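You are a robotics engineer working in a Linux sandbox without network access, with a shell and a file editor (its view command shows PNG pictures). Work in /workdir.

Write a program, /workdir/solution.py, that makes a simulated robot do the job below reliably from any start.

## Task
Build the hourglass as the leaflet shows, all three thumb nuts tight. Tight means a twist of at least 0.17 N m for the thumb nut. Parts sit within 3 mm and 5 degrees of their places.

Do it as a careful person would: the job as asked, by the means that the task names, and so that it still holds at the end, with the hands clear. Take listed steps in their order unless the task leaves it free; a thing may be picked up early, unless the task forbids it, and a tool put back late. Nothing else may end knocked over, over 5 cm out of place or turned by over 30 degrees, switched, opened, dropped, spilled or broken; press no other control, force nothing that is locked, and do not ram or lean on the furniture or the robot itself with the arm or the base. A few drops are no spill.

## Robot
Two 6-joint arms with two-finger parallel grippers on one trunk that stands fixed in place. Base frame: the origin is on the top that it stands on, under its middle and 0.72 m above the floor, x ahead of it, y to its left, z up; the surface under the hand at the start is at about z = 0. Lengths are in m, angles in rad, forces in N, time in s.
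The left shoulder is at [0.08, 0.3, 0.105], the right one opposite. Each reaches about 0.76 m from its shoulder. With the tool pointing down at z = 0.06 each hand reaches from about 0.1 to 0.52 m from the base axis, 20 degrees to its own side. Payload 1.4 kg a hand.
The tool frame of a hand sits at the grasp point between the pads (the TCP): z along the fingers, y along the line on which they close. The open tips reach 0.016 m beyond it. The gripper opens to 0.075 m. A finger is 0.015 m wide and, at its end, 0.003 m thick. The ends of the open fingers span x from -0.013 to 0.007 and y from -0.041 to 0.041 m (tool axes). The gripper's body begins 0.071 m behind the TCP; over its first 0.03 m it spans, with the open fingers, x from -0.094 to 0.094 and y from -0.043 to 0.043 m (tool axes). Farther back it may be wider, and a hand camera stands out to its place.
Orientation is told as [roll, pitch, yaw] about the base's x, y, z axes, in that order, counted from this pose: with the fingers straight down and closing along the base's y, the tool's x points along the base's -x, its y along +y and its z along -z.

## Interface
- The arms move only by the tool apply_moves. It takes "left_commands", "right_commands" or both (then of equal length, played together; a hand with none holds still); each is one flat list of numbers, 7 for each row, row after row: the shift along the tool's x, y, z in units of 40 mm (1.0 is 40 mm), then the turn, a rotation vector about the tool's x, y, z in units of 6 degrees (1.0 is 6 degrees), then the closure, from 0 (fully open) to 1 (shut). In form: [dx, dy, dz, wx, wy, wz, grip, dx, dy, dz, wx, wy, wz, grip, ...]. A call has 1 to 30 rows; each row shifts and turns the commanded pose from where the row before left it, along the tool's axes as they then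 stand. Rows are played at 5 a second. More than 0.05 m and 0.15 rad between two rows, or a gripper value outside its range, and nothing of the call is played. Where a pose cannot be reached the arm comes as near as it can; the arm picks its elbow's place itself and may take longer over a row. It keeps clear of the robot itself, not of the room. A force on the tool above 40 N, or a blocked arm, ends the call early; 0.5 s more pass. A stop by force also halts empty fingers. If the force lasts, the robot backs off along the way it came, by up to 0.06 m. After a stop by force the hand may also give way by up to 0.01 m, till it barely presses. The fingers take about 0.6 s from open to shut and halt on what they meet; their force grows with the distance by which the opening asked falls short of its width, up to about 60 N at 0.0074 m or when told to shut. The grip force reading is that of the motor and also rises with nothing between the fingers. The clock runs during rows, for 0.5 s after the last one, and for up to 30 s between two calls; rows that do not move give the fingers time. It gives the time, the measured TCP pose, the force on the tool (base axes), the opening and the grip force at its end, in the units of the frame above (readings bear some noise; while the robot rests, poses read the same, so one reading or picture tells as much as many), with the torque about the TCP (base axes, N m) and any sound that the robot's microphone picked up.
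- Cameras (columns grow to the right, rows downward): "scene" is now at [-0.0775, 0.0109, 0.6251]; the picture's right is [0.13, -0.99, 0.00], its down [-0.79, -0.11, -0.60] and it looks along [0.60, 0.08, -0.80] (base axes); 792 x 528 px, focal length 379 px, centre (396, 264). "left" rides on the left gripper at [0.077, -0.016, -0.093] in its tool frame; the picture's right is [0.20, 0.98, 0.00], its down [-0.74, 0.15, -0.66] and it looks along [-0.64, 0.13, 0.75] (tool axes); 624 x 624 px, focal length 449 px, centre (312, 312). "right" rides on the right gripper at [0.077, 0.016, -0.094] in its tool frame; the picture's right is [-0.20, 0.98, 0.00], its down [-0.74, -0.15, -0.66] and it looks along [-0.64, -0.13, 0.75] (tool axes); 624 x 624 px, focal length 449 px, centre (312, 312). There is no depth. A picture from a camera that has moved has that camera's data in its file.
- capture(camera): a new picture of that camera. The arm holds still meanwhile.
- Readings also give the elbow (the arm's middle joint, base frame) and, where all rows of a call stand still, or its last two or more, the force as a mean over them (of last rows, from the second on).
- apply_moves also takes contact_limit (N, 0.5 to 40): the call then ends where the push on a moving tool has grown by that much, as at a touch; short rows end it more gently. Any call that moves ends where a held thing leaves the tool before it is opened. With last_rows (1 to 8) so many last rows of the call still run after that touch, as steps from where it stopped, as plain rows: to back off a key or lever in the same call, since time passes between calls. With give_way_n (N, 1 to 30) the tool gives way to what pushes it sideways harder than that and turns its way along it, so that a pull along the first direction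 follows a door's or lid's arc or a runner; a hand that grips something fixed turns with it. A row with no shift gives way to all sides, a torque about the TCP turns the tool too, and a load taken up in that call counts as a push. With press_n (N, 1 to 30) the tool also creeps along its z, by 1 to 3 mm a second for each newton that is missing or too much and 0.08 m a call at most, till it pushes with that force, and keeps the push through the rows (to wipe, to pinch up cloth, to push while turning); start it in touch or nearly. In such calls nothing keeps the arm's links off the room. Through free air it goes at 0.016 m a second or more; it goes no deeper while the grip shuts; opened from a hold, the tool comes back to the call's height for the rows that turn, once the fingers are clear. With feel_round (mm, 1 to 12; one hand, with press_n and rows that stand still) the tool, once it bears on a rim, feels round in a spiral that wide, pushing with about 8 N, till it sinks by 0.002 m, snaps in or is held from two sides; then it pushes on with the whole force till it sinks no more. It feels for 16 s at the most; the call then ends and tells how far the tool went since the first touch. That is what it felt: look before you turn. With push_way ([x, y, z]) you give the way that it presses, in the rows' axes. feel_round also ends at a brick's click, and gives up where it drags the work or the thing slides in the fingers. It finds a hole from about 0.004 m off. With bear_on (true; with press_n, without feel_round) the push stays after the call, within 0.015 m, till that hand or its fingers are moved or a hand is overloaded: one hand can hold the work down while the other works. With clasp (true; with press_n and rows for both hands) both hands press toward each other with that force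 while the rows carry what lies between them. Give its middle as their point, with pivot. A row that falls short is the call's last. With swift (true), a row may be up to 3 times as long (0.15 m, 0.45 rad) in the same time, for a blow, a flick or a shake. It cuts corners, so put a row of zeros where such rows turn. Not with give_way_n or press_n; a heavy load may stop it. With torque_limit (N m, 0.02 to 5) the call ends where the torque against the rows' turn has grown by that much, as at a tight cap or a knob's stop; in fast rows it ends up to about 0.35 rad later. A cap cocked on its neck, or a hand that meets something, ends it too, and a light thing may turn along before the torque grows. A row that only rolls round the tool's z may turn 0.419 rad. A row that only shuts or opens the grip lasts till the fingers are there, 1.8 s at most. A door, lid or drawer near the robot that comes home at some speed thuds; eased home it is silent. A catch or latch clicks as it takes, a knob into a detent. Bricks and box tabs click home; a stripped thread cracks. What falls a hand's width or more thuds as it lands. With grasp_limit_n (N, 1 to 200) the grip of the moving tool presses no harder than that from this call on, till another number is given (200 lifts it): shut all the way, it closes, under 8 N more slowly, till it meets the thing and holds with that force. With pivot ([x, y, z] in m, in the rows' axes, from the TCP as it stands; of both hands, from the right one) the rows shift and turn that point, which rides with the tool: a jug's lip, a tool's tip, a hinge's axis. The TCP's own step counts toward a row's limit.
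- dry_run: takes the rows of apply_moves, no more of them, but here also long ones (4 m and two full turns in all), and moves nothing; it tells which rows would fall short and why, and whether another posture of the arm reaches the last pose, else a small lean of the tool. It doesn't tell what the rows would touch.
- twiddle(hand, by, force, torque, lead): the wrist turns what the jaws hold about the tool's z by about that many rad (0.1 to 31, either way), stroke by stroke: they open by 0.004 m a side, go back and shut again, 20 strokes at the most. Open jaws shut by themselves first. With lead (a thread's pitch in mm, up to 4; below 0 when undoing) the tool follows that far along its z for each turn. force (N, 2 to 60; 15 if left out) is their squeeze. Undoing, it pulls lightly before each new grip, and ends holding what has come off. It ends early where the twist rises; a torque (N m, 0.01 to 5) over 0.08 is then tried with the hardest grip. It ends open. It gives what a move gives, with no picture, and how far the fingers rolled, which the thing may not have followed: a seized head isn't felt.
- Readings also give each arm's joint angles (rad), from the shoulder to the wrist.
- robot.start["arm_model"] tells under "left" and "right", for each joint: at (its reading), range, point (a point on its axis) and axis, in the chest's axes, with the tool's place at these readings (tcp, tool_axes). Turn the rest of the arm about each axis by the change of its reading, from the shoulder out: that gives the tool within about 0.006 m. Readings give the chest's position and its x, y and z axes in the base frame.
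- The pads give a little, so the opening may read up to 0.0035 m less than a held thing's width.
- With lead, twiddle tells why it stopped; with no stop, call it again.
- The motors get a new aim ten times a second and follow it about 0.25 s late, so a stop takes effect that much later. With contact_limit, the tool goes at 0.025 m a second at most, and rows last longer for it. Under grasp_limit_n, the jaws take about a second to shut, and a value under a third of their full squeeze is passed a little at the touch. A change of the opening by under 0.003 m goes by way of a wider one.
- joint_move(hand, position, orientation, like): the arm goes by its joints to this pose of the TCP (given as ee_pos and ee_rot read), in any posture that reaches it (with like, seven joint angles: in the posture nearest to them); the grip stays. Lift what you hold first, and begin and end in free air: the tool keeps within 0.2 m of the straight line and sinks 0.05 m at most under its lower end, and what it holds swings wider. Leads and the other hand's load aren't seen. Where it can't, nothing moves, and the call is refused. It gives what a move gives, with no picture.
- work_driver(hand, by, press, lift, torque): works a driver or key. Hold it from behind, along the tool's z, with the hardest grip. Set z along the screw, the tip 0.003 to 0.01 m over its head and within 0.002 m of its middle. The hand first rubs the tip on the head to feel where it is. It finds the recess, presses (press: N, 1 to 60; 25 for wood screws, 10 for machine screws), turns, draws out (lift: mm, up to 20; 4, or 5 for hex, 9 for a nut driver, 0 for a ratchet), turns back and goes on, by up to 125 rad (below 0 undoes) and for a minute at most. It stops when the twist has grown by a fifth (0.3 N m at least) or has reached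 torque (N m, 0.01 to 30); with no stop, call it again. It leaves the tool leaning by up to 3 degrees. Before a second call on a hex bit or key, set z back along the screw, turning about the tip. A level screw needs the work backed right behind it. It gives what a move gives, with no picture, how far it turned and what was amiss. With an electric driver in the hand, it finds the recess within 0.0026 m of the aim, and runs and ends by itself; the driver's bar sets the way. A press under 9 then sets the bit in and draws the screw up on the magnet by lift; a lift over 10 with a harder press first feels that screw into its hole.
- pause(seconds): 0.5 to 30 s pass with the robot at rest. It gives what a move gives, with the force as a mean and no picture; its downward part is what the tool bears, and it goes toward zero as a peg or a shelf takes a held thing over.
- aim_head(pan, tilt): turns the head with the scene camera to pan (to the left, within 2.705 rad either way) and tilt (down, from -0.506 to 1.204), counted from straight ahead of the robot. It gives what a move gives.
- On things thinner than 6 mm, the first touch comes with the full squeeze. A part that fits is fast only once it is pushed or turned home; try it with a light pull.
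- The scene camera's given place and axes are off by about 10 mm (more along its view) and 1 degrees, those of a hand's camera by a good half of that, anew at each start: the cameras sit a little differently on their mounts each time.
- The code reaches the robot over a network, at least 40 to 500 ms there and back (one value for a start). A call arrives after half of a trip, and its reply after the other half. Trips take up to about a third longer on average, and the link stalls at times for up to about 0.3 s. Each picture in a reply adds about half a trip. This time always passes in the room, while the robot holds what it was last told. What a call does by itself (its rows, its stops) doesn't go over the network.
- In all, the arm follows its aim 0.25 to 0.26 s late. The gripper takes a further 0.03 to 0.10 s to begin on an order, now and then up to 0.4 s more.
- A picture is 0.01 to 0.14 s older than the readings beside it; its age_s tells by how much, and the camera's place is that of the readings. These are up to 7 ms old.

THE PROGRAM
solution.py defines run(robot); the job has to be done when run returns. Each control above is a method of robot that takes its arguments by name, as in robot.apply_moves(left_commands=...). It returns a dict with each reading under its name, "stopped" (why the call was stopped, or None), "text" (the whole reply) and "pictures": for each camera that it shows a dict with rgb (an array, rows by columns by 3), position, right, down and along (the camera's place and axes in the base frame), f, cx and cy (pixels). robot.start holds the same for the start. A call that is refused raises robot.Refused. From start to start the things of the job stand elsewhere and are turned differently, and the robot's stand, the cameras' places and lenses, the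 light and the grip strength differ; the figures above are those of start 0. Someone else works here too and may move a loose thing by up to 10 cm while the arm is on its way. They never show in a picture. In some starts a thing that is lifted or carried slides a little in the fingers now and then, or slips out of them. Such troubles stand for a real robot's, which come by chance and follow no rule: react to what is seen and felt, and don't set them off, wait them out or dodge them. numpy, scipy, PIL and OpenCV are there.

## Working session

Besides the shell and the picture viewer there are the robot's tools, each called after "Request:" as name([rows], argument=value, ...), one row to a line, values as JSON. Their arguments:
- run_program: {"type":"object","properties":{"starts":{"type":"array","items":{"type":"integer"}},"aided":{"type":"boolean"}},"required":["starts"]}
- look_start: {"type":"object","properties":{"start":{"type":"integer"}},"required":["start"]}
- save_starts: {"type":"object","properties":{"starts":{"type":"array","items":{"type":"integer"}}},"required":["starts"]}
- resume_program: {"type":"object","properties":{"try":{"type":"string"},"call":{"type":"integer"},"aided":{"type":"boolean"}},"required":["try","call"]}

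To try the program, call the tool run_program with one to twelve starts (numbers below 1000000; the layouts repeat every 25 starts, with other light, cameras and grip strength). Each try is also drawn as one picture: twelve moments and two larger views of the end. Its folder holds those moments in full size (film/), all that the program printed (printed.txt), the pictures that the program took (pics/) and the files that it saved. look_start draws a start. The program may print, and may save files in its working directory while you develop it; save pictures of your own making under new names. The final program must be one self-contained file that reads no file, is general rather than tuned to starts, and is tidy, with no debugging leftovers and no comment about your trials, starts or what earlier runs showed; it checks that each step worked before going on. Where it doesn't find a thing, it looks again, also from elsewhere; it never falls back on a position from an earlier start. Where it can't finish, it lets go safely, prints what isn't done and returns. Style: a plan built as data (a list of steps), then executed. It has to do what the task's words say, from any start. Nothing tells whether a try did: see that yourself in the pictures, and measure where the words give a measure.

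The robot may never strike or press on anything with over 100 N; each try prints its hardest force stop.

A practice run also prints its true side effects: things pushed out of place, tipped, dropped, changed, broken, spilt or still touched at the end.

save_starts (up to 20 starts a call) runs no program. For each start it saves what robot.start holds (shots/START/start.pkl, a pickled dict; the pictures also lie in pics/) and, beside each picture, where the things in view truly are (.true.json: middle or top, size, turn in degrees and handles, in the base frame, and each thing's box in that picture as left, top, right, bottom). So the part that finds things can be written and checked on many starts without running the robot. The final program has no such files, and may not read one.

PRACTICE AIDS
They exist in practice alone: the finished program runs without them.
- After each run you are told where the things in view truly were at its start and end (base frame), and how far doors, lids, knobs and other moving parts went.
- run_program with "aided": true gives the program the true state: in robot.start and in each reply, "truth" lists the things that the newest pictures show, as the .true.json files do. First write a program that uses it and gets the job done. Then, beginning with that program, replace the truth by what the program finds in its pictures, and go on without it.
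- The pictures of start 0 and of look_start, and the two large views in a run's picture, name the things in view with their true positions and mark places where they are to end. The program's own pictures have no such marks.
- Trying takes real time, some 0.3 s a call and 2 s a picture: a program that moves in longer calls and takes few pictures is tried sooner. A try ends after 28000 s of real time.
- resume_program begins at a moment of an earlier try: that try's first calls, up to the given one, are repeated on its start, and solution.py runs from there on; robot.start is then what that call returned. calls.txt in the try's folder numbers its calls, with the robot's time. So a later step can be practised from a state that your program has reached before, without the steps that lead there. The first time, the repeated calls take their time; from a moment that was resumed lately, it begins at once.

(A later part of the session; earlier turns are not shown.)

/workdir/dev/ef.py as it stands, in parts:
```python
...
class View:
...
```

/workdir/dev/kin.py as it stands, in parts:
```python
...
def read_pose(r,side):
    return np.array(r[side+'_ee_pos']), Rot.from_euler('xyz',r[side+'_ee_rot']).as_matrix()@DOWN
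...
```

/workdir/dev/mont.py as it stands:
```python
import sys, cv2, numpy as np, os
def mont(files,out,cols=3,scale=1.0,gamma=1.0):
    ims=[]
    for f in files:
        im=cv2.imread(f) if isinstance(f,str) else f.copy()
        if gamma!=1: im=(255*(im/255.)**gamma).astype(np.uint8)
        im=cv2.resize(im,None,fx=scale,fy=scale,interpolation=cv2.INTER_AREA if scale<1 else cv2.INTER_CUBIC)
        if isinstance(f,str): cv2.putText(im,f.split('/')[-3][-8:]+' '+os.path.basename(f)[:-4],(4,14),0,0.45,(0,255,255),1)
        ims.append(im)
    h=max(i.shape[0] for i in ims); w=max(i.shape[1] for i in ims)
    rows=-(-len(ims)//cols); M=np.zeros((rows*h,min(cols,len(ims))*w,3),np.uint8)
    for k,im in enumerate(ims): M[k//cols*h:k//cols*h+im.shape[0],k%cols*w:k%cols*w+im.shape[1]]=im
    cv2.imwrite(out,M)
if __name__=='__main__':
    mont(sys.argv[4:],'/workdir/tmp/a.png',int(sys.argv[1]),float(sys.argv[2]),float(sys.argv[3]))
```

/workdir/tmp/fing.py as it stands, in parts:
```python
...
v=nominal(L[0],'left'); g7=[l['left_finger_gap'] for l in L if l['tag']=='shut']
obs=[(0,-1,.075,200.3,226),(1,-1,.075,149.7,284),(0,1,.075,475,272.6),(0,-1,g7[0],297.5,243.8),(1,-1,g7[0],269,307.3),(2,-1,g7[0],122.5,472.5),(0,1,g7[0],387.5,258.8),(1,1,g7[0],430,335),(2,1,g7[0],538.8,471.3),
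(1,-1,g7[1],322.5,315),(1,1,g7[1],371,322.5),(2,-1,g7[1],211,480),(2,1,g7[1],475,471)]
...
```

Request:
run_program(starts=[1], aided=true)

```text
start 1: the program ran to its end; ended at 261 s after 126 calls; force stops 0; side effects: none; picture: runs/006_start1/film.png
truly, at the start (base frame, m): marble foot middle [0.412, 0.139, 0.092], turned 120.0 degrees; glass bulb middle [0.538, 0.43, 0.076], turned 76.0 degrees; cork ring middle [0.443, 0.397, 0.006], turned 58.0 degrees; cork ring middle [0.214, 0.429, 0.006], turned 154.0 degrees; marble top middle [0.195, -0.092, 0.006], turned -69.0 degrees; brass collar middle [0.216, 0.261, 0.013], turned 86.0 degrees; walnut column middle [0.574, 0.337, 0.067], turned -138.0 degrees; brass collar middle [0.335, 0.322, 0.013], turned 37.0 degrees; walnut column middle [0.529, 0.297, 0.067], turned -138.0 degrees; brass collar middle [0.36, -0.044, 0.013], turned -47.0 degrees; walnut column middle [0.485, 0.257, 0.067], turned -138.0 degrees; thumb nut middle [0.293, 0.364, 0.009], turned -102.0 degrees; thumb nut middle [0.278, 0.17, 0.009], turned 81.0 degrees; thumb nut middle [0.085, 0.151, 0.009], turned 111.0 degrees; leaflet middle [0.54, -0.042, 0.133], turned -135.0 degrees
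truly, at the end (base frame, m): marble foot middle [0.415, 0.145, 0.092], turned 126.0 degrees; glass bulb middle [0.538, 0.43, 0.076], turned 76.0 degrees; cork ring middle [0.443, 0.397, 0.006], turned 58.0 degrees; cork ring middle [0.214, 0.429, 0.006], turned 154.0 degrees; marble top middle [0.195, -0.092, 0.006], turned -69.0 degrees; brass collar middle [0.216, 0.261, 0.013], turned 86.0 degrees; walnut column middle [0.574, 0.337, 0.067], turned -138.0 degrees; brass collar middle [0.3, 0.001, 0.01], turned 90.0 degrees; walnut column middle [0.529, 0.297, 0.067], turned -138.0 degrees; brass collar middle [0.36, -0.044, 0.013], turned -47.0 degrees; walnut column middle [0.485, 0.257, 0.067], turned -138.0 degrees; thumb nut middle [0.409, 0.196, 0.184], turned 98.0 degrees; thumb nut middle [0.278, 0.17, 0.009], turned 81.0 degrees; thumb nut middle [0.085, 0.151, 0.009], turned 111.0 degrees; leaflet middle [0.54, -0.042, 0.133], turned -135.0 degrees; parts board middle [0.556, 0.267, 0.012], turned -138.0 degrees
ap 0.0191 13.6 time_s: 219.4
held {'name': 'brass collar', 'centre': [0.324, 0.328, 0.209], 'size': [0.021, 0.021, 0.025], 'yaw': 34.0, 'tilt': 1, 'foot_top_z': [0.196, 0.221]} [ 0.0145 -0.0007  0.0156]
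settled 3 [-0.0103  0.8229 -5.3215]
over [0.366, 0.117, 0.196] -4.0 2 tcp [0.368  0.1143 0.2167] foot ([0.415, 0.145, 0.092], 126.0, 0) F [-1.7, 0.9, 1.4] M [0.01, 0.01, 0.02] 0.0191 []
settled 3 [ 0.723   0.0691 -0.022 ]
over [0.369, 0.113, 0.196] -4.0 3 tcp [0.3707 0.1109 0.2167] foot ([0.415, 0.145, 0.092], 126.0, 0) F [-0.8, 0.7, 0.6] M [0.05, 0.04, -0.04] 0.0191 []
settled 3 [ 1.6215  0.525  -0.0004]
over [0.369, 0.113, 0.196] -4.0 3 tcp [0.3713 0.1119 0.2167] foot ([0.415, 0.145, 0.092], 126.0, 0) F [-0.5, 0.4, 2.5] M [0.0, 0.03, -0.01] 0.0191 []
settled 3 [ 0.6119 -0.6903 -0.0704]
down [0.369, 0.113, 0.196] -4.0 5 tcp [0.3709 0.1138 0.2167] foot ([0.415, 0.145, 0.092], 126.0, 0) F [0.6, -1.1, 5.8] M [0.03, 0.02, 0.02] 0.0191 []
down [0.369, 0.113, 0.196] -4.0 6 tcp [0.3704 0.1136 0.2161] foot ([0.415, 0.145, 0.092], 126.0, 0) F [-1.0, -0.4, 7.4] M [0.05, 0.03, -0.03] 0.0191 []
down [0.368, 0.114, 0.196] -4.0 7 tcp [0.3701 0.1139 0.2159] foot ([0.415, 0.145, 0.092], 126.0, 0) F [-1.5, -0.3, 7.4] M [0.08, 0.05, 0.05] 0.0191 []
down [0.369, 0.114, 0.196] -5.0 6 tcp [0.3697 0.114  0.215 ] foot ([0.415, 0.145, 0.092], 126.0, 0) F [-3.1, 0.3, 8.5] M [0.09, 0.05, 0.04] 0.0191 []
gap 0.0399 0.0 time_s: 258.4
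time_s: 258.4
left_ee_pos: [0.3666, 0.1129, 0.1906]
left_ee_rot: [-0.051, -0.491, -0.475]
left_wrist_force: [-0.7, 0.3, 0.5]
left_mean force: [-0.68, -0.29, 3.36]
left_ft_torque: [0.01, 0.0, -0.05]
left_finger_gap: 0.0399
left_gripper_force: 0.0
left_joint angles: [0.531, 0.068, 0.0, 1.524, 1.058, 1.546, 0.049]
left_elbow: [0.096, 0.2834, 0.3677]
right_ee_pos: [0.3081, -0.2949, 0.2901]
right_ee_rot: [0.018, -0.513, -0.004]
right_wrist_force: [-0.2, 0.3, 0.2]
right_mean force: [-0.18, -0.14, 0.04]
right_ft_torque: [-0.03, -0.02, -0.03]
right_finger_gap: 0.0749
right_gripper_force: 0.1
right_joint angles: [0.01, -0.187, 0.0, 1.328, 1.487, 1.56, 0.012]
right_elbow: [0.0306, -0.3011, 0.3603]
left joints allow a turn about the tool's z of: [2.094, -2.094]
chest position: [-0.0002, 0.0, 0.105]
chest axes: [[1.0, 0.0, 0.0], [0.0, 1.0, 0.0], [0.0, 0.0, 1.0]]
head pan, tilt: [0.417, 1.002]
heard: thud
dropped [0.3, 0.002, 0.01] 90.0 90 tcp [0.3654 0.1145 0.1912] foot ([0.415, 0.145, 0.092], 126.0, 0) F [-0.7, 0.3, 0.5] M [0.01, 0.0, -0.05] 0.0399 ['heard: thud']
```

```bash
cd /workdir; cut -c1-210 runs/006_start1/printed.txt | grep -v -E '^(left_|right_|chest|head)' | head -90; ls runs/006_start1/pics | grep png | tr '\n' ' '; cd runs/006_start1/pics; python3 /workdir/dev/mont.py 4 0.75 0.8 $(ls $PWD/*left.png | sed -n '3,14p')
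```

```text
settled 2 [-0.0612 -0.3832 -0.3292]
gap 0.0241 13.6 time_s: 15.9
held {'name': 'thumb nut', 'centre': [0.292, 0.362, 0.222], 'size': [0.025, 0.025, 0.018], 'yaw': -101.0, 'tilt': 1, 'foot_top_z': [0.213, 0.231]} [ 0.0062 -0.001   0.0076]
settled 3 [-0.9153 -0.2305 -0.1178]
over [0.411, 0.189, 0.202] -88.0 1 tcp [0.4111 0.1898 0.2119] foot ([0.412, 0.139, 0.092], 120.0, 0) F [1.7, -0.7, 1.4] M [0.0, 0.05, 0.0] 0.0241 []
settled 3 [ 0.0118  0.3587 -0.6491]
over [0.412, 0.19, 0.202] -88.0 0 tcp [0.4121 0.1911 0.2112] foot ([0.412, 0.139, 0.092], 120.0, 0) F [-0.6, -0.1, -0.1] M [-0.01, 0.01, 0.0] 0.0241 []
down [0.41, 0.19, 0.193] -88.0 0 tcp [0.4109 0.1916 0.2025] foot ([0.412, 0.139, 0.092], 120.0, 0) F [1.5, -0.3, 2.6] M [0.0, 0.01, -0.03] 0.0241 []
stroke0 [0.411, 0.19, 0.188] -171.0 0 tcp [0.4119 0.19   0.1971] foot ([0.412, 0.139, 0.092], 120.0, 0) F [-1.7, -1.2, -2.7] M [-0.01, 0.07, 0.04] 0.0237 []
time_s: 41.0
left joints allow a turn about the tool's z of: [1.222, -2.967]
gap 0.04 0.0 time_s: 43.1
open [0.412, 0.19, 0.188] -173.0 0 tcp [0.4113 0.1896 0.1976] foot ([0.412, 0.139, 0.092], 120.0, 0) F [-1.7, -0.8, -1.5] M [-0.02, 0.0, -0.01] 0.04 []
gap 0.0244 12.3 time_s: 49.4
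stroke1 [0.411, 0.191, 0.187] 97.0 0 tcp [0.4112 0.1915 0.1976] foot ([0.412, 0.14, 0.092], 120.0, 0) F [-0.8, 0.3, 0.1] M [-0.02, 0.07, 0.04] 0.0244 []
gap 0.0404 0.2 time_s: 54.7
open [0.411, 0.191, 0.187] 96.0 0 tcp [0.4108 0.1907 0.1971] foot ([0.412, 0.14, 0.092], 120.0, 0) F [-1.7, -0.3, -1.6] M [-0.02, -0.02, 0.03] 0.0404 []
gap 0.0239 13.7 time_s: 61.2
stroke2 [0.411, 0.191, 0.187] 11.0 0 tcp [0.4111 0.1915 0.1962] foot ([0.412, 0.14, 0.092], 121.0, 0) F [-1.2, -0.2, 1.3] M [-0.05, 0.11, 0.05] 0.0236 []
gap 0.0394 0.0 time_s: 66.4
open [0.411, 0.191, 0.187] 9.0 0 tcp [0.4096 0.1914 0.1964] foot ([0.412, 0.14, 0.092], 121.0, 0) F [-1.8, 0.6, -1.6] M [-0.01, 0.0, 0.04] 0.0394 []
gap 0.0241 12.6 time_s: 72.7
stroke3 [0.411, 0.192, 0.187] -80.0 0 tcp [0.4105 0.1928 0.1963] foot ([0.412, 0.141, 0.092], 122.0, 0) F [-1.6, -0.7, -1.0] M [0.03, 0.08, 0.03] 0.0241 []
gap 0.0402 0.1 time_s: 78.4
open [0.411, 0.192, 0.187] -82.0 0 tcp [0.4099 0.1922 0.1966] foot ([0.412, 0.141, 0.092], 122.0, 0) F [-1.2, 0.0, -1.7] M [0.01, 0.0, 0.02] 0.0402 []
gap 0.0236 13.5 time_s: 84.7
stroke4 [0.411, 0.192, 0.187] -170.0 0 tcp [0.4102 0.1941 0.1966] foot ([0.413, 0.141, 0.092], 122.0, 0) F [-1.4, -0.2, 0.8] M [-0.04, 0.1, 0.02] 0.0236 []
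gap 0.0393 0.1 time_s: 89.8
open [0.411, 0.192, 0.187] -171.0 0 tcp [0.4086 0.1933 0.1957] foot ([0.413, 0.141, 0.092], 122.0, 0) F [-2.4, -1.0, -1.7] M [0.0, -0.04, 0.02] 0.0393 []
gap 0.0242 14.2 time_s: 96.0
stroke5 [0.411, 0.193, 0.186] 99.0 0 tcp [0.4099 0.1942 0.1958] foot ([0.413, 0.142, 0.092], 123.0, 0) F [-0.8, -0.3, -0.3] M [0.04, 0.1, 0.04] 0.0242 []
gap 0.0402 0.0 time_s: 101.2
open [0.411, 0.193, 0.186] 98.0 0 tcp [0.4096 0.1929 0.1963] foot ([0.413, 0.142, 0.092], 123.0, 0) F [-1.7, -0.3, -0.4] M [-0.01, 0.0, 0.03] 0.0402 []
gap 0.0235 14.2 time_s: 107.5
stroke6 [0.41, 0.193, 0.186] 9.0 0 tcp [0.4094 0.1946 0.1954] foot ([0.413, 0.142, 0.092], 123.0, 0) F [-1.1, -0.3, -0.3] M [-0.06, 0.06, 0.09] 0.0235 []
gap 0.0394 0.0 time_s: 112.8
open [0.41, 0.193, 0.186] 8.0 0 tcp [0.4085 0.1933 0.1956] foot ([0.413, 0.142, 0.092], 123.0, 0) F [-2.9, 0.0, -1.0] M [0.0, -0.03, -0.01] 0.0394 []
gap 0.0245 13.8 time_s: 119.3
stroke7 [0.41, 0.194, 0.186] -81.0 0 tcp [0.4096 0.1947 0.195 ] foot ([0.413, 0.143, 0.092], 124.0, 0) F [-1.0, -0.9, 0.1] M [-0.04, 0.1, -0.03] 0.0245 []
gap 0.04 0.1 time_s: 124.5
open [0.41, 0.194, 0.186] -82.0 0 tcp [0.4077 0.1935 0.1951] foot ([0.413, 0.143, 0.092], 124.0, 0) F [-1.1, 0.0, -2.1] M [0.0, -0.05, 0.02] 0.04 []
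gap 0.0238 13.6 time_s: 130.9
stroke8 [0.41, 0.194, 0.186] -170.0 0 tcp [0.4096 0.1953 0.1952] foot ([0.414, 0.143, 0.092], 124.0, 0) F [-2.4, -0.5, -0.6] M [-0.01, -0.06, 0.03] 0.0235 []
gap 0.0395 0.2 time_s: 136.0
open [0.41, 0.194, 0.186] -172.0 0 tcp [0.4087 0.1954 0.1944] foot ([0.414, 0.143, 0.092], 124.0, 0) F [-1.2, 0.6, -0.1] M [0.0, -0.01, -0.03] 0.0395 []
gap 0.0245 11.7 time_s: 142.4
stroke9 [0.41, 0.194, 0.185] 99.0 0 tcp [0.4091 0.1959 0.1946] foot ([0.414, 0.143, 0.092], 124.0, 0) F [-0.3, -0.3, -0.4] M [-0.02, 0.08, 0.02] 0.0244 []
gap 0.0401 0.0 time_s: 147.5
open [0.41, 0.194, 0.185] 97.0 0 tcp [0.4074 0.1949 0.1943] foot ([0.414, 0.143, 0.092], 124.0, 0) F [-1.9, 0.1, -1.4] M [-0.01, -0.06, 0.02] 0.0401 []
gap 0.0235 12.6 time_s: 153.9
stroke10 [0.41, 0.195, 0.185] 11.0 0 tcp [0.4091 0.1965 0.1928] foot ([0.414, 0.144, 0.092], 125.0, 0) F [-1.7, 0.0, -0.1] M [-0.02, 0.02, 0.06] 0.0234 []
gap 0.0396 0.1 time_s: 159.0
open [0.41, 0.195, 0.185] 9.0 0 tcp [0.4078 0.1949 0.1932] foot ([0.414, 0.144, 0.092], 125.0, 0) F [-0.4, 0.4, -0.6] M [0.01, 0.0, -0.01] 0.0396 []
gap 0.0243 11.9 time_s: 165.2
stroke11 [0.41, 0.195, 0.185] -80.0 0 tcp [0.4086 0.1971 0.1936] foot ([0.414, 0.144, 0.092], 125.0, 0) F [-2.0, 0.1, -0.8] M [0.01, 0.1, 0.04] 0.0243 []
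gap 0.0401 0.1 time_s: 170.3
open [0.41, 0.195, 0.185] -82.0 0 tcp [0.4084 0.1964 0.1936] foot ([0.414, 0.144, 0.092], 125.0, 0) F [0.2, -0.1, -0.7] M [0.0, -0.01, 0.03] 0.0401 []
gap 0.0239 14.3 time_s: 176.7
stroke12 [0.409, 0.196, 0.185] -170.0 0 tcp [0.4084 0.1975 0.1932] foot ([0.415, 0.145, 0.092], 126.0, 0) F [-1.2, 1.2, 0.2] M [-0.04, 0.08, 0.08] 0.0233 []
gap 0.0394 0.1 time_s: 181.8
open [0.409, 0.196, 0.185] -172.0 0 tcp [0.4068 0.1959 0.193 ] foot ([0.415, 0.145, 0.092], 126.0, 0) F [-2.0, -0.9, -2.3] M [0.01, -0.01, 0.04] 0.0394 []
gap 0.0243 12.4 time_s: 188.0
stroke13 [0.409, 0.196, 0.184] 100.0 0 tcp [0.4083 0.1983 0.1925] foot ([0.415, 0.145, 0.092], 126.0, 0) F [-1.3, -0.9, 1.0] M [0.05, -0.01, 0.07] 0.0242 []
gap 0.0402 0.1 time_s: 193.1
open [0.409, 0.196, 0.184] 98.0 0 tcp [0.407  0.1973 0.1927] foot ([0.415, 0.145, 0.092], 126.0, 0) F [-1.8, 0.6, -1.5] M [0.0, -0.02, 0.03] 0.0402 []
gap 0.0236 13.1 time_s: 199.5
gap 0.0397 0.0 time_s: 200.9
settled 3 [1.7327 0.0295 3.5373]
gap 0.0191 13.6 time_s: 219.4
held {'name': 'brass collar', 'centre': [0.324, 0.328, 0.209], 'size': [0.021, 0.021, 0.025], 'yaw': 34.0, 'tilt': 1, 'foot_top_z': [0.196, 0.221]} [ 0.0145 -0.0007  0.0156]
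settled 3 [-0.0103  0.8229 -5.3215]
over [0.366, 0.117, 0.196] -4.0 2 tcp [0.368  0.1143 0.2167] foot ([0.415, 0.145, 0.092], 126.0, 0) F [-1.7, 0.9, 1.4] M [0.01, 0.01, 0.02] 0.0191 []
settled 3 [ 0.723   0.0691 -0.022 ]
over [0.369, 0.113, 0.196] -4.0 3 tcp [0.3707 0.1109 0.2167] foot ([0.415, 0.145, 0.092], 126.0, 0) F [-0.8, 0.7, 0.6] M [0.05, 0.04, -0.04] 0.0191 []
settled 3 [ 1.6215  0.525  -0.0004]
over [0.369, 0.113, 0.196] -4.0 3 tcp [0.3713 0.1119 0.2167] foot ([0.415, 0.145, 0.092], 126.0, 0) F [-0.5, 0.4, 2.5] M [0.0, 0.03, -0.01] 0.0191 []
settled 3 [ 0.6119 -0.6903 -0.0704]
down [0.369, 0.113, 0.196] -4.0 5 tcp [0.3709 0.1138 0.2167] foot ([0.415, 0.145, 0.092], 126.0, 0) F [0.6, -1.1, 5.8] M [0.03, 0.02, 0.02] 0.0191 []
down [0.369, 0.113, 0.196] -4.0 6 tcp [0.3704 0.1136 0.2161] foot ([0.415, 0.145, 0.092], 126.0, 0) F [-1.0, -0.4, 7.4] M [0.05, 0.03, -0.03] 0.0191 []
down [0.368, 0.114, 0.196] -4.0 7 tcp [0.3701 0.1139 0.2159] foot ([0.415, 0.145, 0.092], 126.0, 0) F [-1.5, -0.3, 7.4] M [0.08, 0.05, 0.05] 0.0191 []
down [0.369, 0.114, 0.196] -5.0 6 tcp [0.3697 0.114  0.215 ] foot ([0.415, 0.145, 0.092], 126.0, 0) F [-3.1, 0.3, 8.5] M [0.09, 0.05, 0.04] 0.0191 []
gap 0.0399 0.0 time_s: 258.4
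time_s: 258.4
left joints allow a turn about the tool's z of: [2.094, -2.094]
heard: thud
dropped [0.3, 0.002, 0.01] 90.0 90 tcp [0.3654 0.1145 0.1912] foot ([0.415, 0.145, 0.092], 126.0, 0) F [-0.7, 0.3, 0.5] M [0.01, 0.0, -0.05] 0.0399 ['heard: thud']
000_left.png 000_right.png 000_scene.png 005_left.png 010_left.png 012_left.png 016_left.png 024_left.png 028_left.png 031_left.png 033_left.png 052_left.png 111_left.png 116_left.png 122_left.png 124_left.png 128_left.png 135_left.png 148_left.png 153_left.png 155_left.png 
```

View /workdir/tmp/a.png

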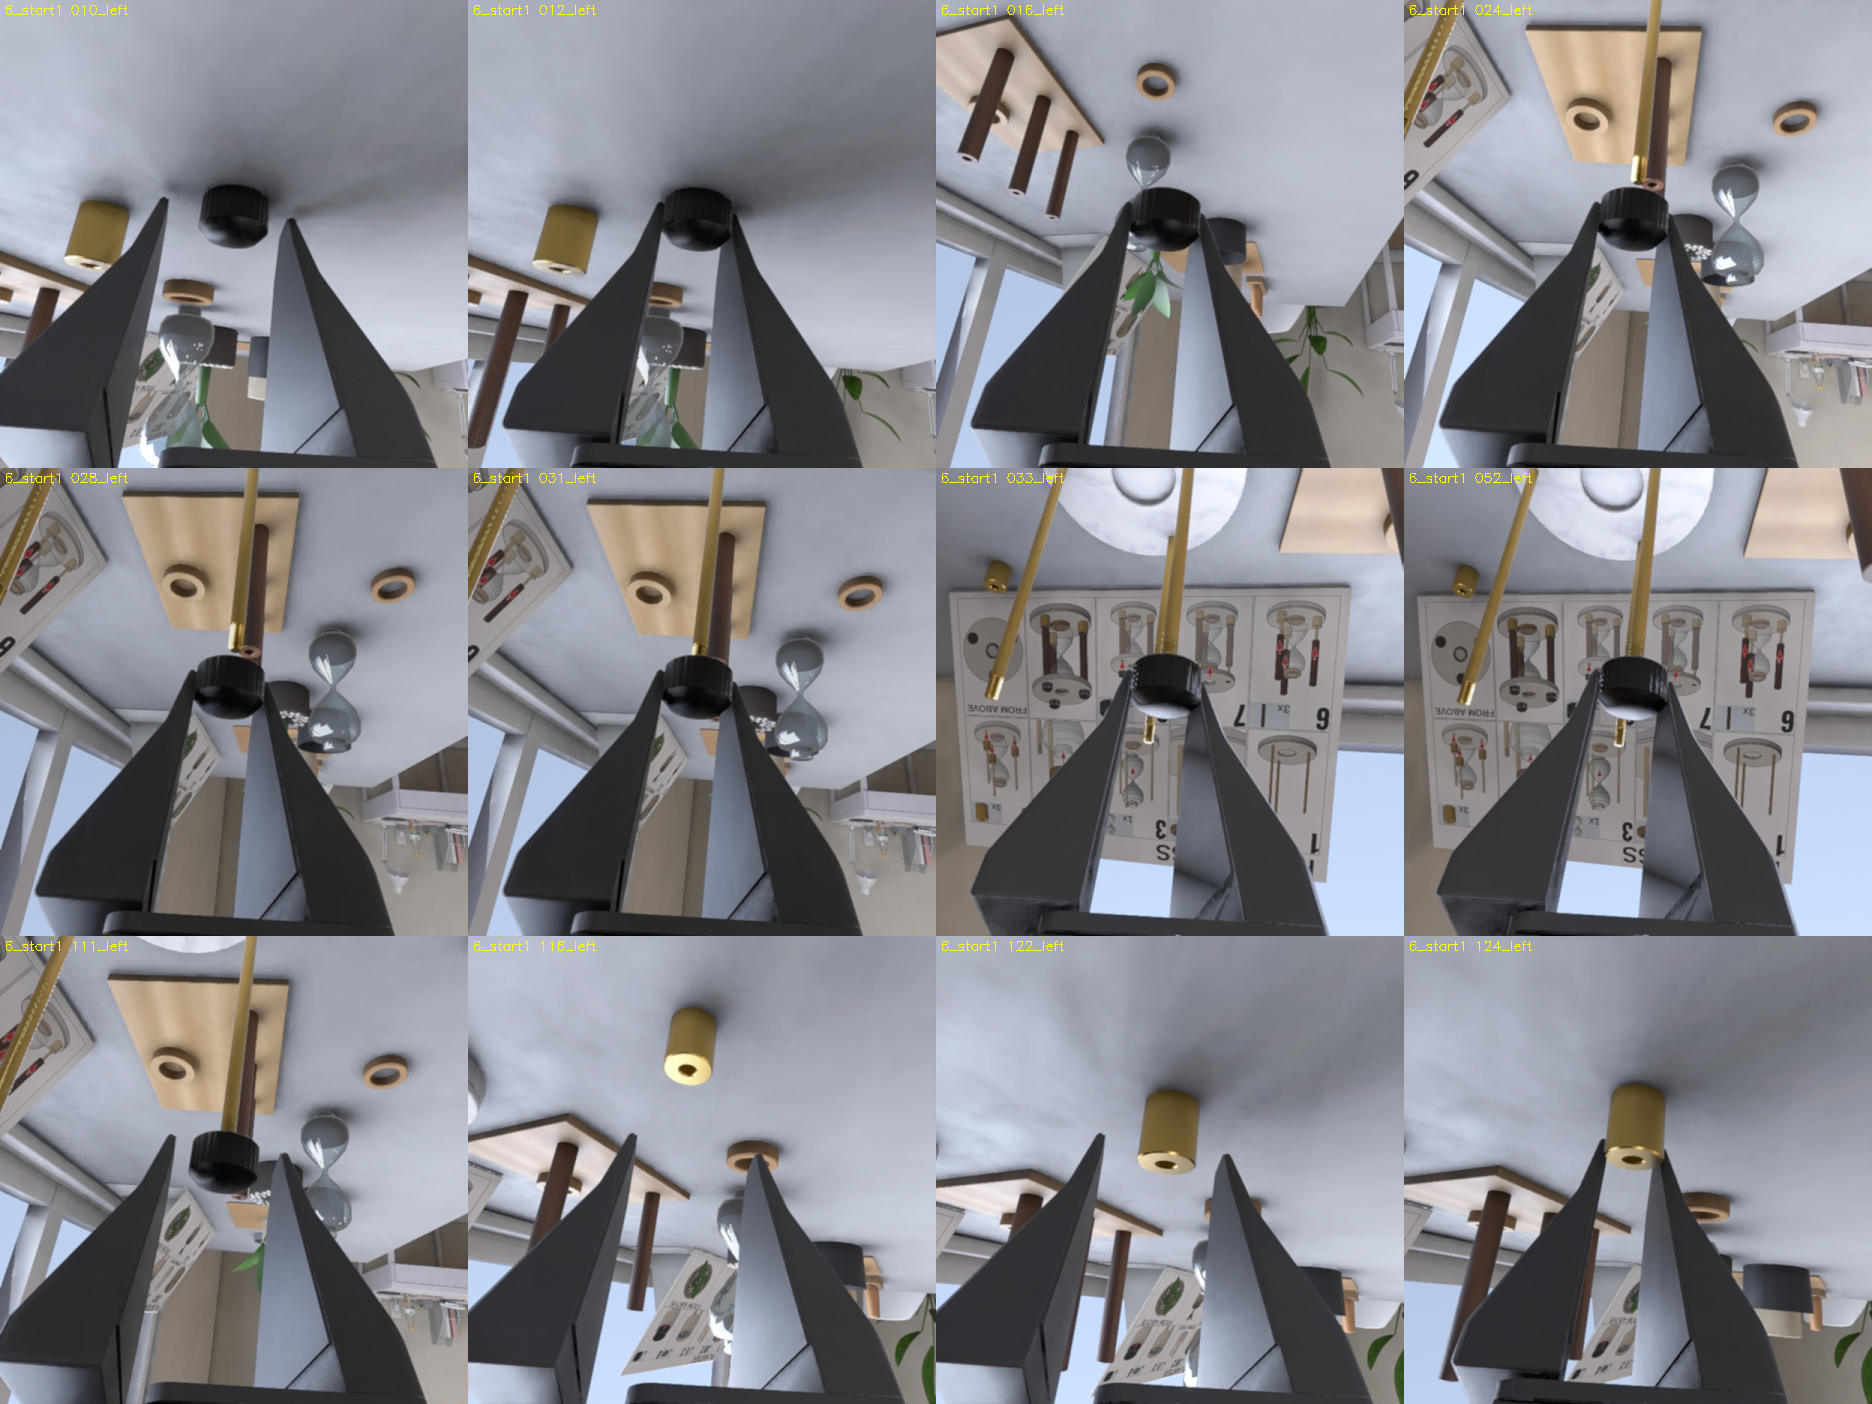

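```bash
cd /workdir
export OMP_NUM_THREADS=1; sed -i 's/(1,-1,.075,149.7,284),//' tmp/fing.py; python3 tmp/fing.py; python3 - <<'E'
import sys; sys.path.insert(0,'/workdir/dev')
from ef import *
import pickle, json
np.set_printoptions(precision=4,suppress=True,linewidth=200)
M={'left':[],'right':[]}
for k in range(25):
    s=pickle.load(open(f'shots/{k}/start.pkl','rb'))
    for side in M:
        v=View(s['pictures'][side]); p,R=read_pose(s,side); M[side].append(np.r_[R.T@(v.pos-p),(v.axes@R).ravel(),v.f])
    T={}
    for c in('scene','left','right'):
        for t in json.load(open(f'shots/{k}/pics/000_{c}.true.json'))['things']: T[t['name']]=t
    print(k,*[f"{n[:5]} {T[n]['centre'][:2]} {T[n]['yaw']:.0f};" for n in('leaflet','parts board','faux plant','marble foot','glass bulb') if n in T],[n for n in T if n not in('leaflet','parts board','faux plant','marble foot','glass bulb','cork ring','marble top','brass collar','walnut column','thumb nut')])
for side in M: print(np.mean(M[side],0).round(5).tolist(),'\n',np.std(M[side],0))
E
```

```text
[('open', 0.075), ('shut', 0.0225), ('shut', 0.0002)]
[ -7.6   -10.747   6.7  ] [-4.926  0.    -0.4  ] 
 [[ 13.16   -1.628   1.418]
 [  9.158   6.036 -18.798]
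 [ -4.662  27.41  -46.535]] [-11.544   3.873   1.679  -4.022   5.727   1.461   0.653   4.516  12.155  -4.055  -7.365  -3.2    -4.746  -7.271  -5.625   8.928  -0.149   2.205   6.52    0.347  -9.093  -9.567   9.276   7.782
   0.     -2.024  -0.    -10.747   0.     -0.872]
1 471 273.5 [ 9.183 37.5    4.836]
1 456.4 297.6 [ 0.189 37.5    5.34 ]
1 450 362 [-13.453  37.5    -6.79 ]
1 439 559 [-50.105  37.5   -45.406]
1 477 274 [10.869 37.5    2.424]
1 498.5 316 [ 10.072  37.5   -12.984]
-1 205 228 [-44.823 -37.5    95.016]
-1 203 262 [-66.009 -37.5    97.452]
-1 196 322 [-83.143 -37.5    72.185]
0 leafl [0.553, -0.04] -135; parts [0.577, 0.341] -151; faux  [0.704, 0.527] -135; marbl [0.357, 0.193] -115; glass [0.593, 0.213] 16; []
1 leafl [0.54, -0.042] -135; marbl [0.412, 0.139] 120; glass [0.538, 0.43] 76; []
2 leafl [0.601, -0.037] -134; parts [0.594, 0.301] -152; marbl [0.47, 0.15] -45; glass [0.745, 0.26] -124; []
3 leafl [0.573, -0.068] -135; parts [0.573, 0.237] -137; faux  [0.704, 0.456] -135; marbl [0.396, 0.142] -129; glass [0.475, 0.387] 29; []
4 leafl [0.528, -0.062] -136; parts [0.425, 0.195] -137; marbl [0.375, 0.424] -167; glass [0.511, 0.091] 20; []
5 leafl [0.602, -0.059] -135; parts [0.61, 0.347] -153; marbl [0.421, 0.176] -9; glass [0.568, 0.122] -41; []
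6 leafl [0.551, -0.041] -134; parts [0.523, 0.269] -135; faux  [0.669, 0.492] -135; marbl [0.351, 0.192] -42; glass [0.602, 0.408] -60; []
7 parts [0.299, 0.209] -123; faux  [0.275, 0.421] -90; marbl [0.299, -0.064] -85; glass [0.381, 0.39] 155; []
8 leafl [0.632, -0.024] -135; parts [0.66, 0.311] -151; faux  [0.775, 0.527] -135; marbl [0.455, 0.172] -146; glass [0.816, 0.199] 31; []
9 leafl [0.639, -0.026] -135; marbl [0.422, 0.226] 144; glass [0.634, 0.259] 55; []
10 leafl [0.629, -0.03] -135; parts [0.532, 0.227] -133; marbl [0.386, 0.1] 152; glass [0.61, 0.173] -81; []
11 leafl [0.64, -0.027] -135; parts [0.61, 0.28] -107; marbl [0.449, 0.129] 140; glass [0.554, 0.388] -69; []
12 leafl [0.622, -0.037] -135; parts [0.646, 0.32] -141; marbl [0.503, 0.159] 132; glass [0.63, 0.162] 137; []
13 leafl [0.556, -0.04] -135; marbl [0.348, 0.149] -117; glass [0.617, 0.271] 143; []
14 leafl [0.632, -0.024] -135; parts [0.68, 0.306] -137; marbl [0.308, 0.306] -92; glass [0.477, 0.511] 115; []
15 leafl [0.589, -0.041] -136; parts [0.559, 0.408] -116; marbl [0.466, 0.151] -56; glass [0.567, 0.348] -31; []
16 leafl [0.563, -0.097] -134; parts [0.566, 0.223] -134; marbl [0.407, 0.127] -129; glass [0.594, 0.41] -29; []
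17 leafl [0.601, -0.053] -132; marbl [0.392, 0.218] 135; glass [0.695, 0.166] -119; []
18 leafl [0.586, -0.073] -135; parts [0.627, 0.261] -125; marbl [0.443, 0.118] 50; glass [0.409, 0.268] -153; []
19 leafl [0.554, -0.034] -134; marbl [0.414, 0.147] 92; glass [0.507, 0.471] 125; []
20 leafl [0.561, -0.024] -135; parts [0.587, 0.309] -129; marbl [0.356, 0.209] -131; glass [0.696, 0.285] -144; []
21 leafl [0.588, 0.003] -135; parts [0.605, 0.386] -133; marbl [0.415, 0.225] 37; glass [0.594, 0.212] 46; []
22 leafl [0.614, 0.5] -90; faux  [0.325, 0.171] -90; marbl [0.172, -0.48] 39; glass [0.35, -0.199] -17; []
23 leafl [0.605, -0.063] -136; parts [0.638, 0.312] -159; marbl [0.466, 0.167] 58; glass [0.626, 0.161] -39; []
24 leafl [0.569, -0.068] -138; parts [0.584, 0.226] -131; marbl [0.371, 0.014] 42; glass [0.384, 0.296] 108; []
[0.07729, -0.01613, -0.09401, 0.203, 0.97918, 0.0001, -0.73836, 0.15314, -0.65678, -0.64312, 0.13325, 0.75408, 448.8] 
 [0.0004 0.0005 0.0002 0.001  0.0002 0.0009 0.0008 0.0011 0.0009 0.0009 0.0008 0.0008 0.    ]
[0.07749, 0.01602, -0.09254, -0.20287, 0.9792, 1e-05, -0.73851, -0.153, -0.65666, -0.643, -0.13322, 0.75419, 448.8] 
 [0.0002 0.0002 0.0002 0.0011 0.0002 0.0014 0.0008 0.0015 0.0007 0.0007 0.0008 0.0006 0.    ]
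```

Request:
save_starts(starts=[29,32,33,36,37,42,48,54,58,26])

```text
shots/29: start.pkl, pics/000_scene.true.json, pics/000_right.true.json, pics/000_left.true.json
shots/32: start.pkl, pics/000_scene.true.json, pics/000_right.true.json, pics/000_left.true.json
shots/33: start.pkl, pics/000_scene.true.json, pics/000_right.true.json, pics/000_left.true.json
shots/36: start.pkl, pics/000_scene.true.json, pics/000_right.true.json, pics/000_left.true.json
shots/37: start.pkl, pics/000_scene.true.json, pics/000_right.true.json, pics/000_left.true.json
shots/42: start.pkl, pics/000_scene.true.json, pics/000_right.true.json, pics/000_left.true.json
shots/48: start.pkl, pics/000_scene.true.json, pics/000_right.true.json, pics/000_left.true.json
shots/54: start.pkl, pics/000_scene.true.json, pics/000_right.true.json, pics/000_left.true.json
shots/58: start.pkl, pics/000_scene.true.json, pics/000_right.true.json, pics/000_left.true.json
shots/26: start.pkl, pics/000_scene.true.json, pics/000_right.true.json, pics/000_left.true.json
```

```bash
cd /workdir; python3 - <<'E'
import json
for k in [4,29,54,7,32,8,33,58,11,36,12,37,17,42,23,48,1,26]:
    T={}
    for c in('scene','left','right'):
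        for t in json.load(open(f'shots/{k}/pics/000_{c}.true.json'))['things']: T[t['name']]=t
    print(k,*[f"{n[:5]} {T[n]['centre']} {T[n]['yaw']:.0f} {T[n]['tilt']};" for n in('leaflet','parts board','marble foot','glass bulb') if n in T])
E
python3 dev/mont.py 3 0.8 0.8 shots/{29,33,36,37,42,48}/pics/000_scene.png
```

```text
4 leafl [0.528, -0.062, 0.133] -136 0; parts [0.425, 0.195, 0.012] -137 0; marbl [0.375, 0.424, 0.092] -167 0; glass [0.511, 0.091, 0.055] 20 54;
29 leafl [0.528, -0.062, 0.133] -136 0; parts [0.425, 0.195, 0.012] -137 0; marbl [0.375, 0.424, 0.092] -167 0; glass [0.511, 0.091, 0.055] 20 54;
54 leafl [0.528, -0.062, 0.133] -136 0; parts [0.425, 0.195, 0.012] -137 0; marbl [0.375, 0.424, 0.092] -167 0; glass [0.511, 0.091, 0.055] 20 54;
7 parts [0.299, 0.209, 0.012] -123 0; marbl [0.299, -0.064, 0.092] -85 0; glass [0.381, 0.39, 0.027] 155 90;
32 parts [0.299, 0.209, 0.012] -123 0; marbl [0.299, -0.064, 0.092] -85 0; glass [0.381, 0.39, 0.027] 155 90;
8 leafl [0.632, -0.024, 0.133] -135 0; parts [0.66, 0.311, 0.012] -151 0; marbl [0.455, 0.172, 0.092] -146 0; glass [0.816, 0.199, 0.027] 31 90;
33 leafl [0.632, -0.024, 0.133] -135 0; parts [0.66, 0.311, 0.012] -151 0; marbl [0.455, 0.172, 0.092] -146 0; glass [0.816, 0.199, 0.027] 31 90;
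58 leafl [0.632, -0.024, 0.133] -135 0; parts [0.66, 0.311, 0.012] -151 0; marbl [0.455, 0.172, 0.092] -146 0; glass [0.816, 0.199, 0.027] 31 90;
11 leafl [0.64, -0.027, 0.133] -135 0; parts [0.61, 0.28, 0.012] -107 0; marbl [0.449, 0.129, 0.092] 140 0; glass [0.554, 0.388, 0.027] -69 90;
36 leafl [0.64, -0.027, 0.133] -135 0; parts [0.61, 0.28, 0.012] -107 0; marbl [0.449, 0.129, 0.092] 140 0; glass [0.554, 0.388, 0.027] -69 90;
12 leafl [0.622, -0.037, 0.133] -135 0; parts [0.646, 0.32, 0.012] -141 0; marbl [0.503, 0.159, 0.092] 132 0; glass [0.63, 0.162, 0.027] 137 90;
37 leafl [0.622, -0.037, 0.133] -135 0; parts [0.646, 0.32, 0.012] -141 0; marbl [0.503, 0.159, 0.092] 132 0; glass [0.63, 0.162, 0.027] 137 90;
17 leafl [0.601, -0.053, 0.133] -132 0; marbl [0.392, 0.218, 0.092] 135 0; glass [0.695, 0.166, 0.027] -119 90;
42 leafl [0.601, -0.053, 0.133] -132 0; marbl [0.392, 0.218, 0.092] 135 0; glass [0.695, 0.166, 0.027] -119 90;
23 leafl [0.605, -0.063, 0.133] -136 0; parts [0.638, 0.312, 0.012] -159 0; marbl [0.466, 0.167, 0.092] 58 0; glass [0.626, 0.161, 0.027] -39 90;
48 leafl [0.605, -0.063, 0.133] -136 0; parts [0.638, 0.312, 0.012] -159 0; marbl [0.466, 0.167, 0.092] 58 0; glass [0.626, 0.161, 0.027] -39 90;
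1 leafl [0.54, -0.042, 0.133] -135 0; marbl [0.412, 0.139, 0.092] 120 0; glass [0.538, 0.43, 0.076] 76 0;
26 leafl [0.54, -0.042, 0.133] -135 0; marbl [0.412, 0.139, 0.092] 120 0; glass [0.538, 0.43, 0.076] 76 0;
```

View /workdir/tmp/a.png

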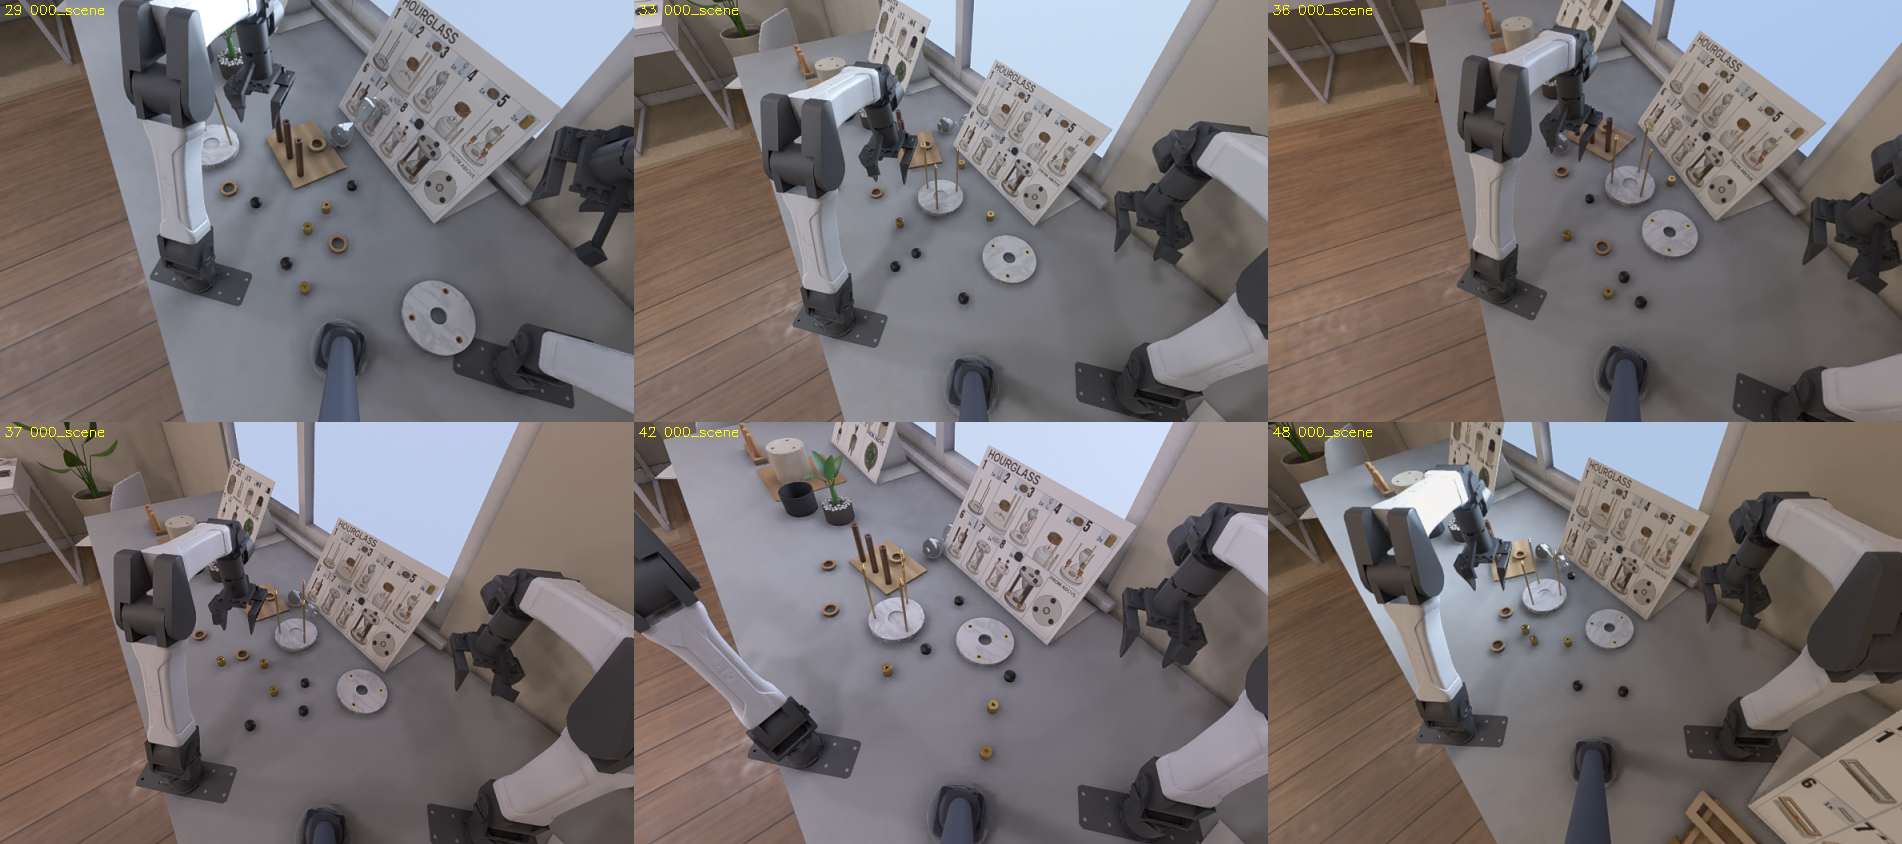

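```bash
cd /workdir; cat tmp/fr.py; ls runs/005_start1; head -c 1500 runs/005_start1/solution.py; export OMP_NUM_THREADS=1; python3 tmp/fr.py | head -40
```

```text
from cal import *
for run in ['runs/004_start1','runs/004_start7','runs/004_start8']:
    L=pickle.load(open(run+'/log.pkl','rb')); prev=None; E=[];S=[]
    for l in L:
        if l['tag'] in('move','lift'):
            uc=ik('left',*l['cmd']['left'],margin=-0.2); um=canon('left',l['left_joint angles'])
            if prev is not None and uc is not None and np.abs(uc-prev).max()>1e-3:
                E.append(um-uc); S.append(uc-prev)
                if run.endswith('7'): print(((um-uc)*1000).round(),(uc-prev).round(2),((read_pose(l,'left')[0]-l['cmd']['left'][0])*1000).round(1),l['time_s'],l['left_wrist_force'])
            prev=uc
calls.txt
film
film.png
pics
printed.txt
solution.py
st.pkl
import sys; sys.path.insert(0,'/workdir/dev')
from mv import *
def run(robot):
    d=Dev(robot); d.lift()
    u0=ik('left',np.array([0.36,0.25,0.27]),tool(-0.17,0.55))
    d.play({'left':d.jpath('left',[u0])})
    out=[]
    def go(u,n=1):
        r=d.play({'left':[fk('left',u)]*n}); um=ik('left',*read_pose(r,'left'),margin=-0.2)
        out.append((u-u0,um-u0,canon('left',r['left_joint angles'])-u0,r['left_wrist_force'],r['left_ft_torque']))
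    sg=np.array([1,1,-1,-1,1,1])*np.array([0.5,0.5,0.7,1,1,1])
    for k in list(range(1,16))+list(range(14,-10,-1)): go(u0+sg*0.006*k)
    for k in range(3): go(u0+sg*0.006*-9,5)
    for k in [0,4,8,12,8,4,0,-4,-8,0,8,0,-8]: go(u0+sg*0.006*k)
    pickle.dump(out,open('st.pkl','wb'))
[ 60.  -9.  -0.  14. -42. -16.] [ 1.31 -0.72  0.18 -0.06  0.01 -0.01] [-4.1 -3.3 -1.4] 6.2 [1.3, -0.4, 0.4]
[ 12.  -7. -23.  39.  36. -31.] [-1.49  0.05  1.13 -0.65 -1.16  1.04] [ 2.5  3.1 -0.3] 41.2 [0.3, 1.4, 1.1]
[ -7. -21.  26. -36.  23. -25.] [ 0.1   0.6  -0.53  0.66 -0.05  0.63] [-5.8 -1.3 -5.2] 44.9 [-1.4, -0.7, -0.7]
[ 10.   9. -17.  35. -42. -12.] [-0.39 -0.74  0.39 -0.56  0.76  0.05] [-5.9 -0.5  3.1] 48.4 [-0.1, 0.5, 0.8]
[ 13.   0.  28. -25. -23.  15.] [-0.35 -0.07 -0.1   0.19  0.32 -0.3 ] [ 1.4 -2.9 -5.6] 51.3 [-0.5, 0.4, -0.8]
[ 10.   2. -12.  31.  -5.  15.] [-0.16 -0.05  0.05 -0.24 -0.01 -0.05] [-0.3  3.2 -1.2] 53.7 [0.3, -0.3, 1.4]
[ -5. -20.  40. -59.  36.  66.] [ 0.51  0.86 -0.75  0.6  -0.38 -1.13] [ 5.8 -2.  -5.9] 56.8 [-0.1, 1.0, -0.7]
[ 17.   2. -12.  22. -38.  30.] [-1.03 -0.83  0.65 -0.32  1.03 -1.22] [-2.8  2.3 -2.8] 62.0 [0.5, -0.5, 0.9]
[-12.  -3. -20.  37. -24.  36.] [ 0.08  0.07  0.11 -0.18  0.19 -0.22] [-5.5  0.6 -0.6] 64.5 [0.3, -0.2, 1.9]
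[ -2. -15.  31. -58.  20.   6.] [ 0.04  0.38 -0.39  0.2  -0.07 -0.  ] [ 2.5 -2.6  1. ] 66.7 [-0.5, 0.6, -1.3]
[  9. -13.  -6. -56. -33. -31.] [-0.24  0.03  0.03  0.24  0.11  0.11] [-1.3 -9.3  2.1] 68.8 [-0.3, 0.2, 0.0]
[ -7.   5. -12.  19. -17.  57.] [ 0.06 -0.28  0.27 -0.1   0.02 -0.64] [-2.3  1.8 -1.8] 71.3 [-0.7, 0.1, 1.2]
[-12. -14.  27.  11.  39. -19.] [ 0.61  0.33 -0.47 -0.03 -0.64  0.26] [-1.5  7.1 -3.4] 74.8 [-0.3, 0.6, -1.0]
[ -6.   5. -15. -17.  46. -11.] [ 0.56 -0.37  0.35  0.03 -0.66  0.01] [8.8 3.  4.1] 77.8 [-1.3, 0.2, 0.4]
[  5.   9. -19.  49. -19.  31.] [-0.23 -0.15  0.33 -0.59  0.28 -0.33] [-4.7  1.6 -4.9] 80.8 [0.9, 0.3, 1.4]
[ -6. -13.  25. -32. -16. -47.] [ 0.19  0.44 -0.9   0.64  0.37  1.89] [ 2.3 -3.6 -0.5] 85.7 [0.2, -0.2, -1.3]
[ -3.  -8.  16. -14.  -8. -55.] [-0.  -0.   0.   0.   0.   0.7] [-0.7 -0.3 -2.3] 94.5 [-1.0, 1.0, -1.7]
[ -1.  -7.  16. -13.  -8. -52.] [0.   0.   0.   0.   0.   0.77] [-1.5 -0.9 -2.6] 97.5 [-0.1, -0.3, -0.1]
[ -3.  -7.  14. -13.  -6.  36.] [-0.    0.    0.    0.    0.   -2.37] [-0.8 -2.7 -2.4] 102.8 [0.8, 0.1, -1.7]
[ -5.  -7.  12. -13.  -4.  52.] [ 0.   -0.    0.    0.   -0.   -0.77] [-1.2 -1.8 -2.6] 105.9 [0.2, 0.7, 1.3]
[  1.  -7.  12. -13.  -6. -54.] [ 0.    0.    0.    0.   -0.    1.67] [ 1.3  1.2 -1. ] 110.1 [0.1, -0.1, 0.3]
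```

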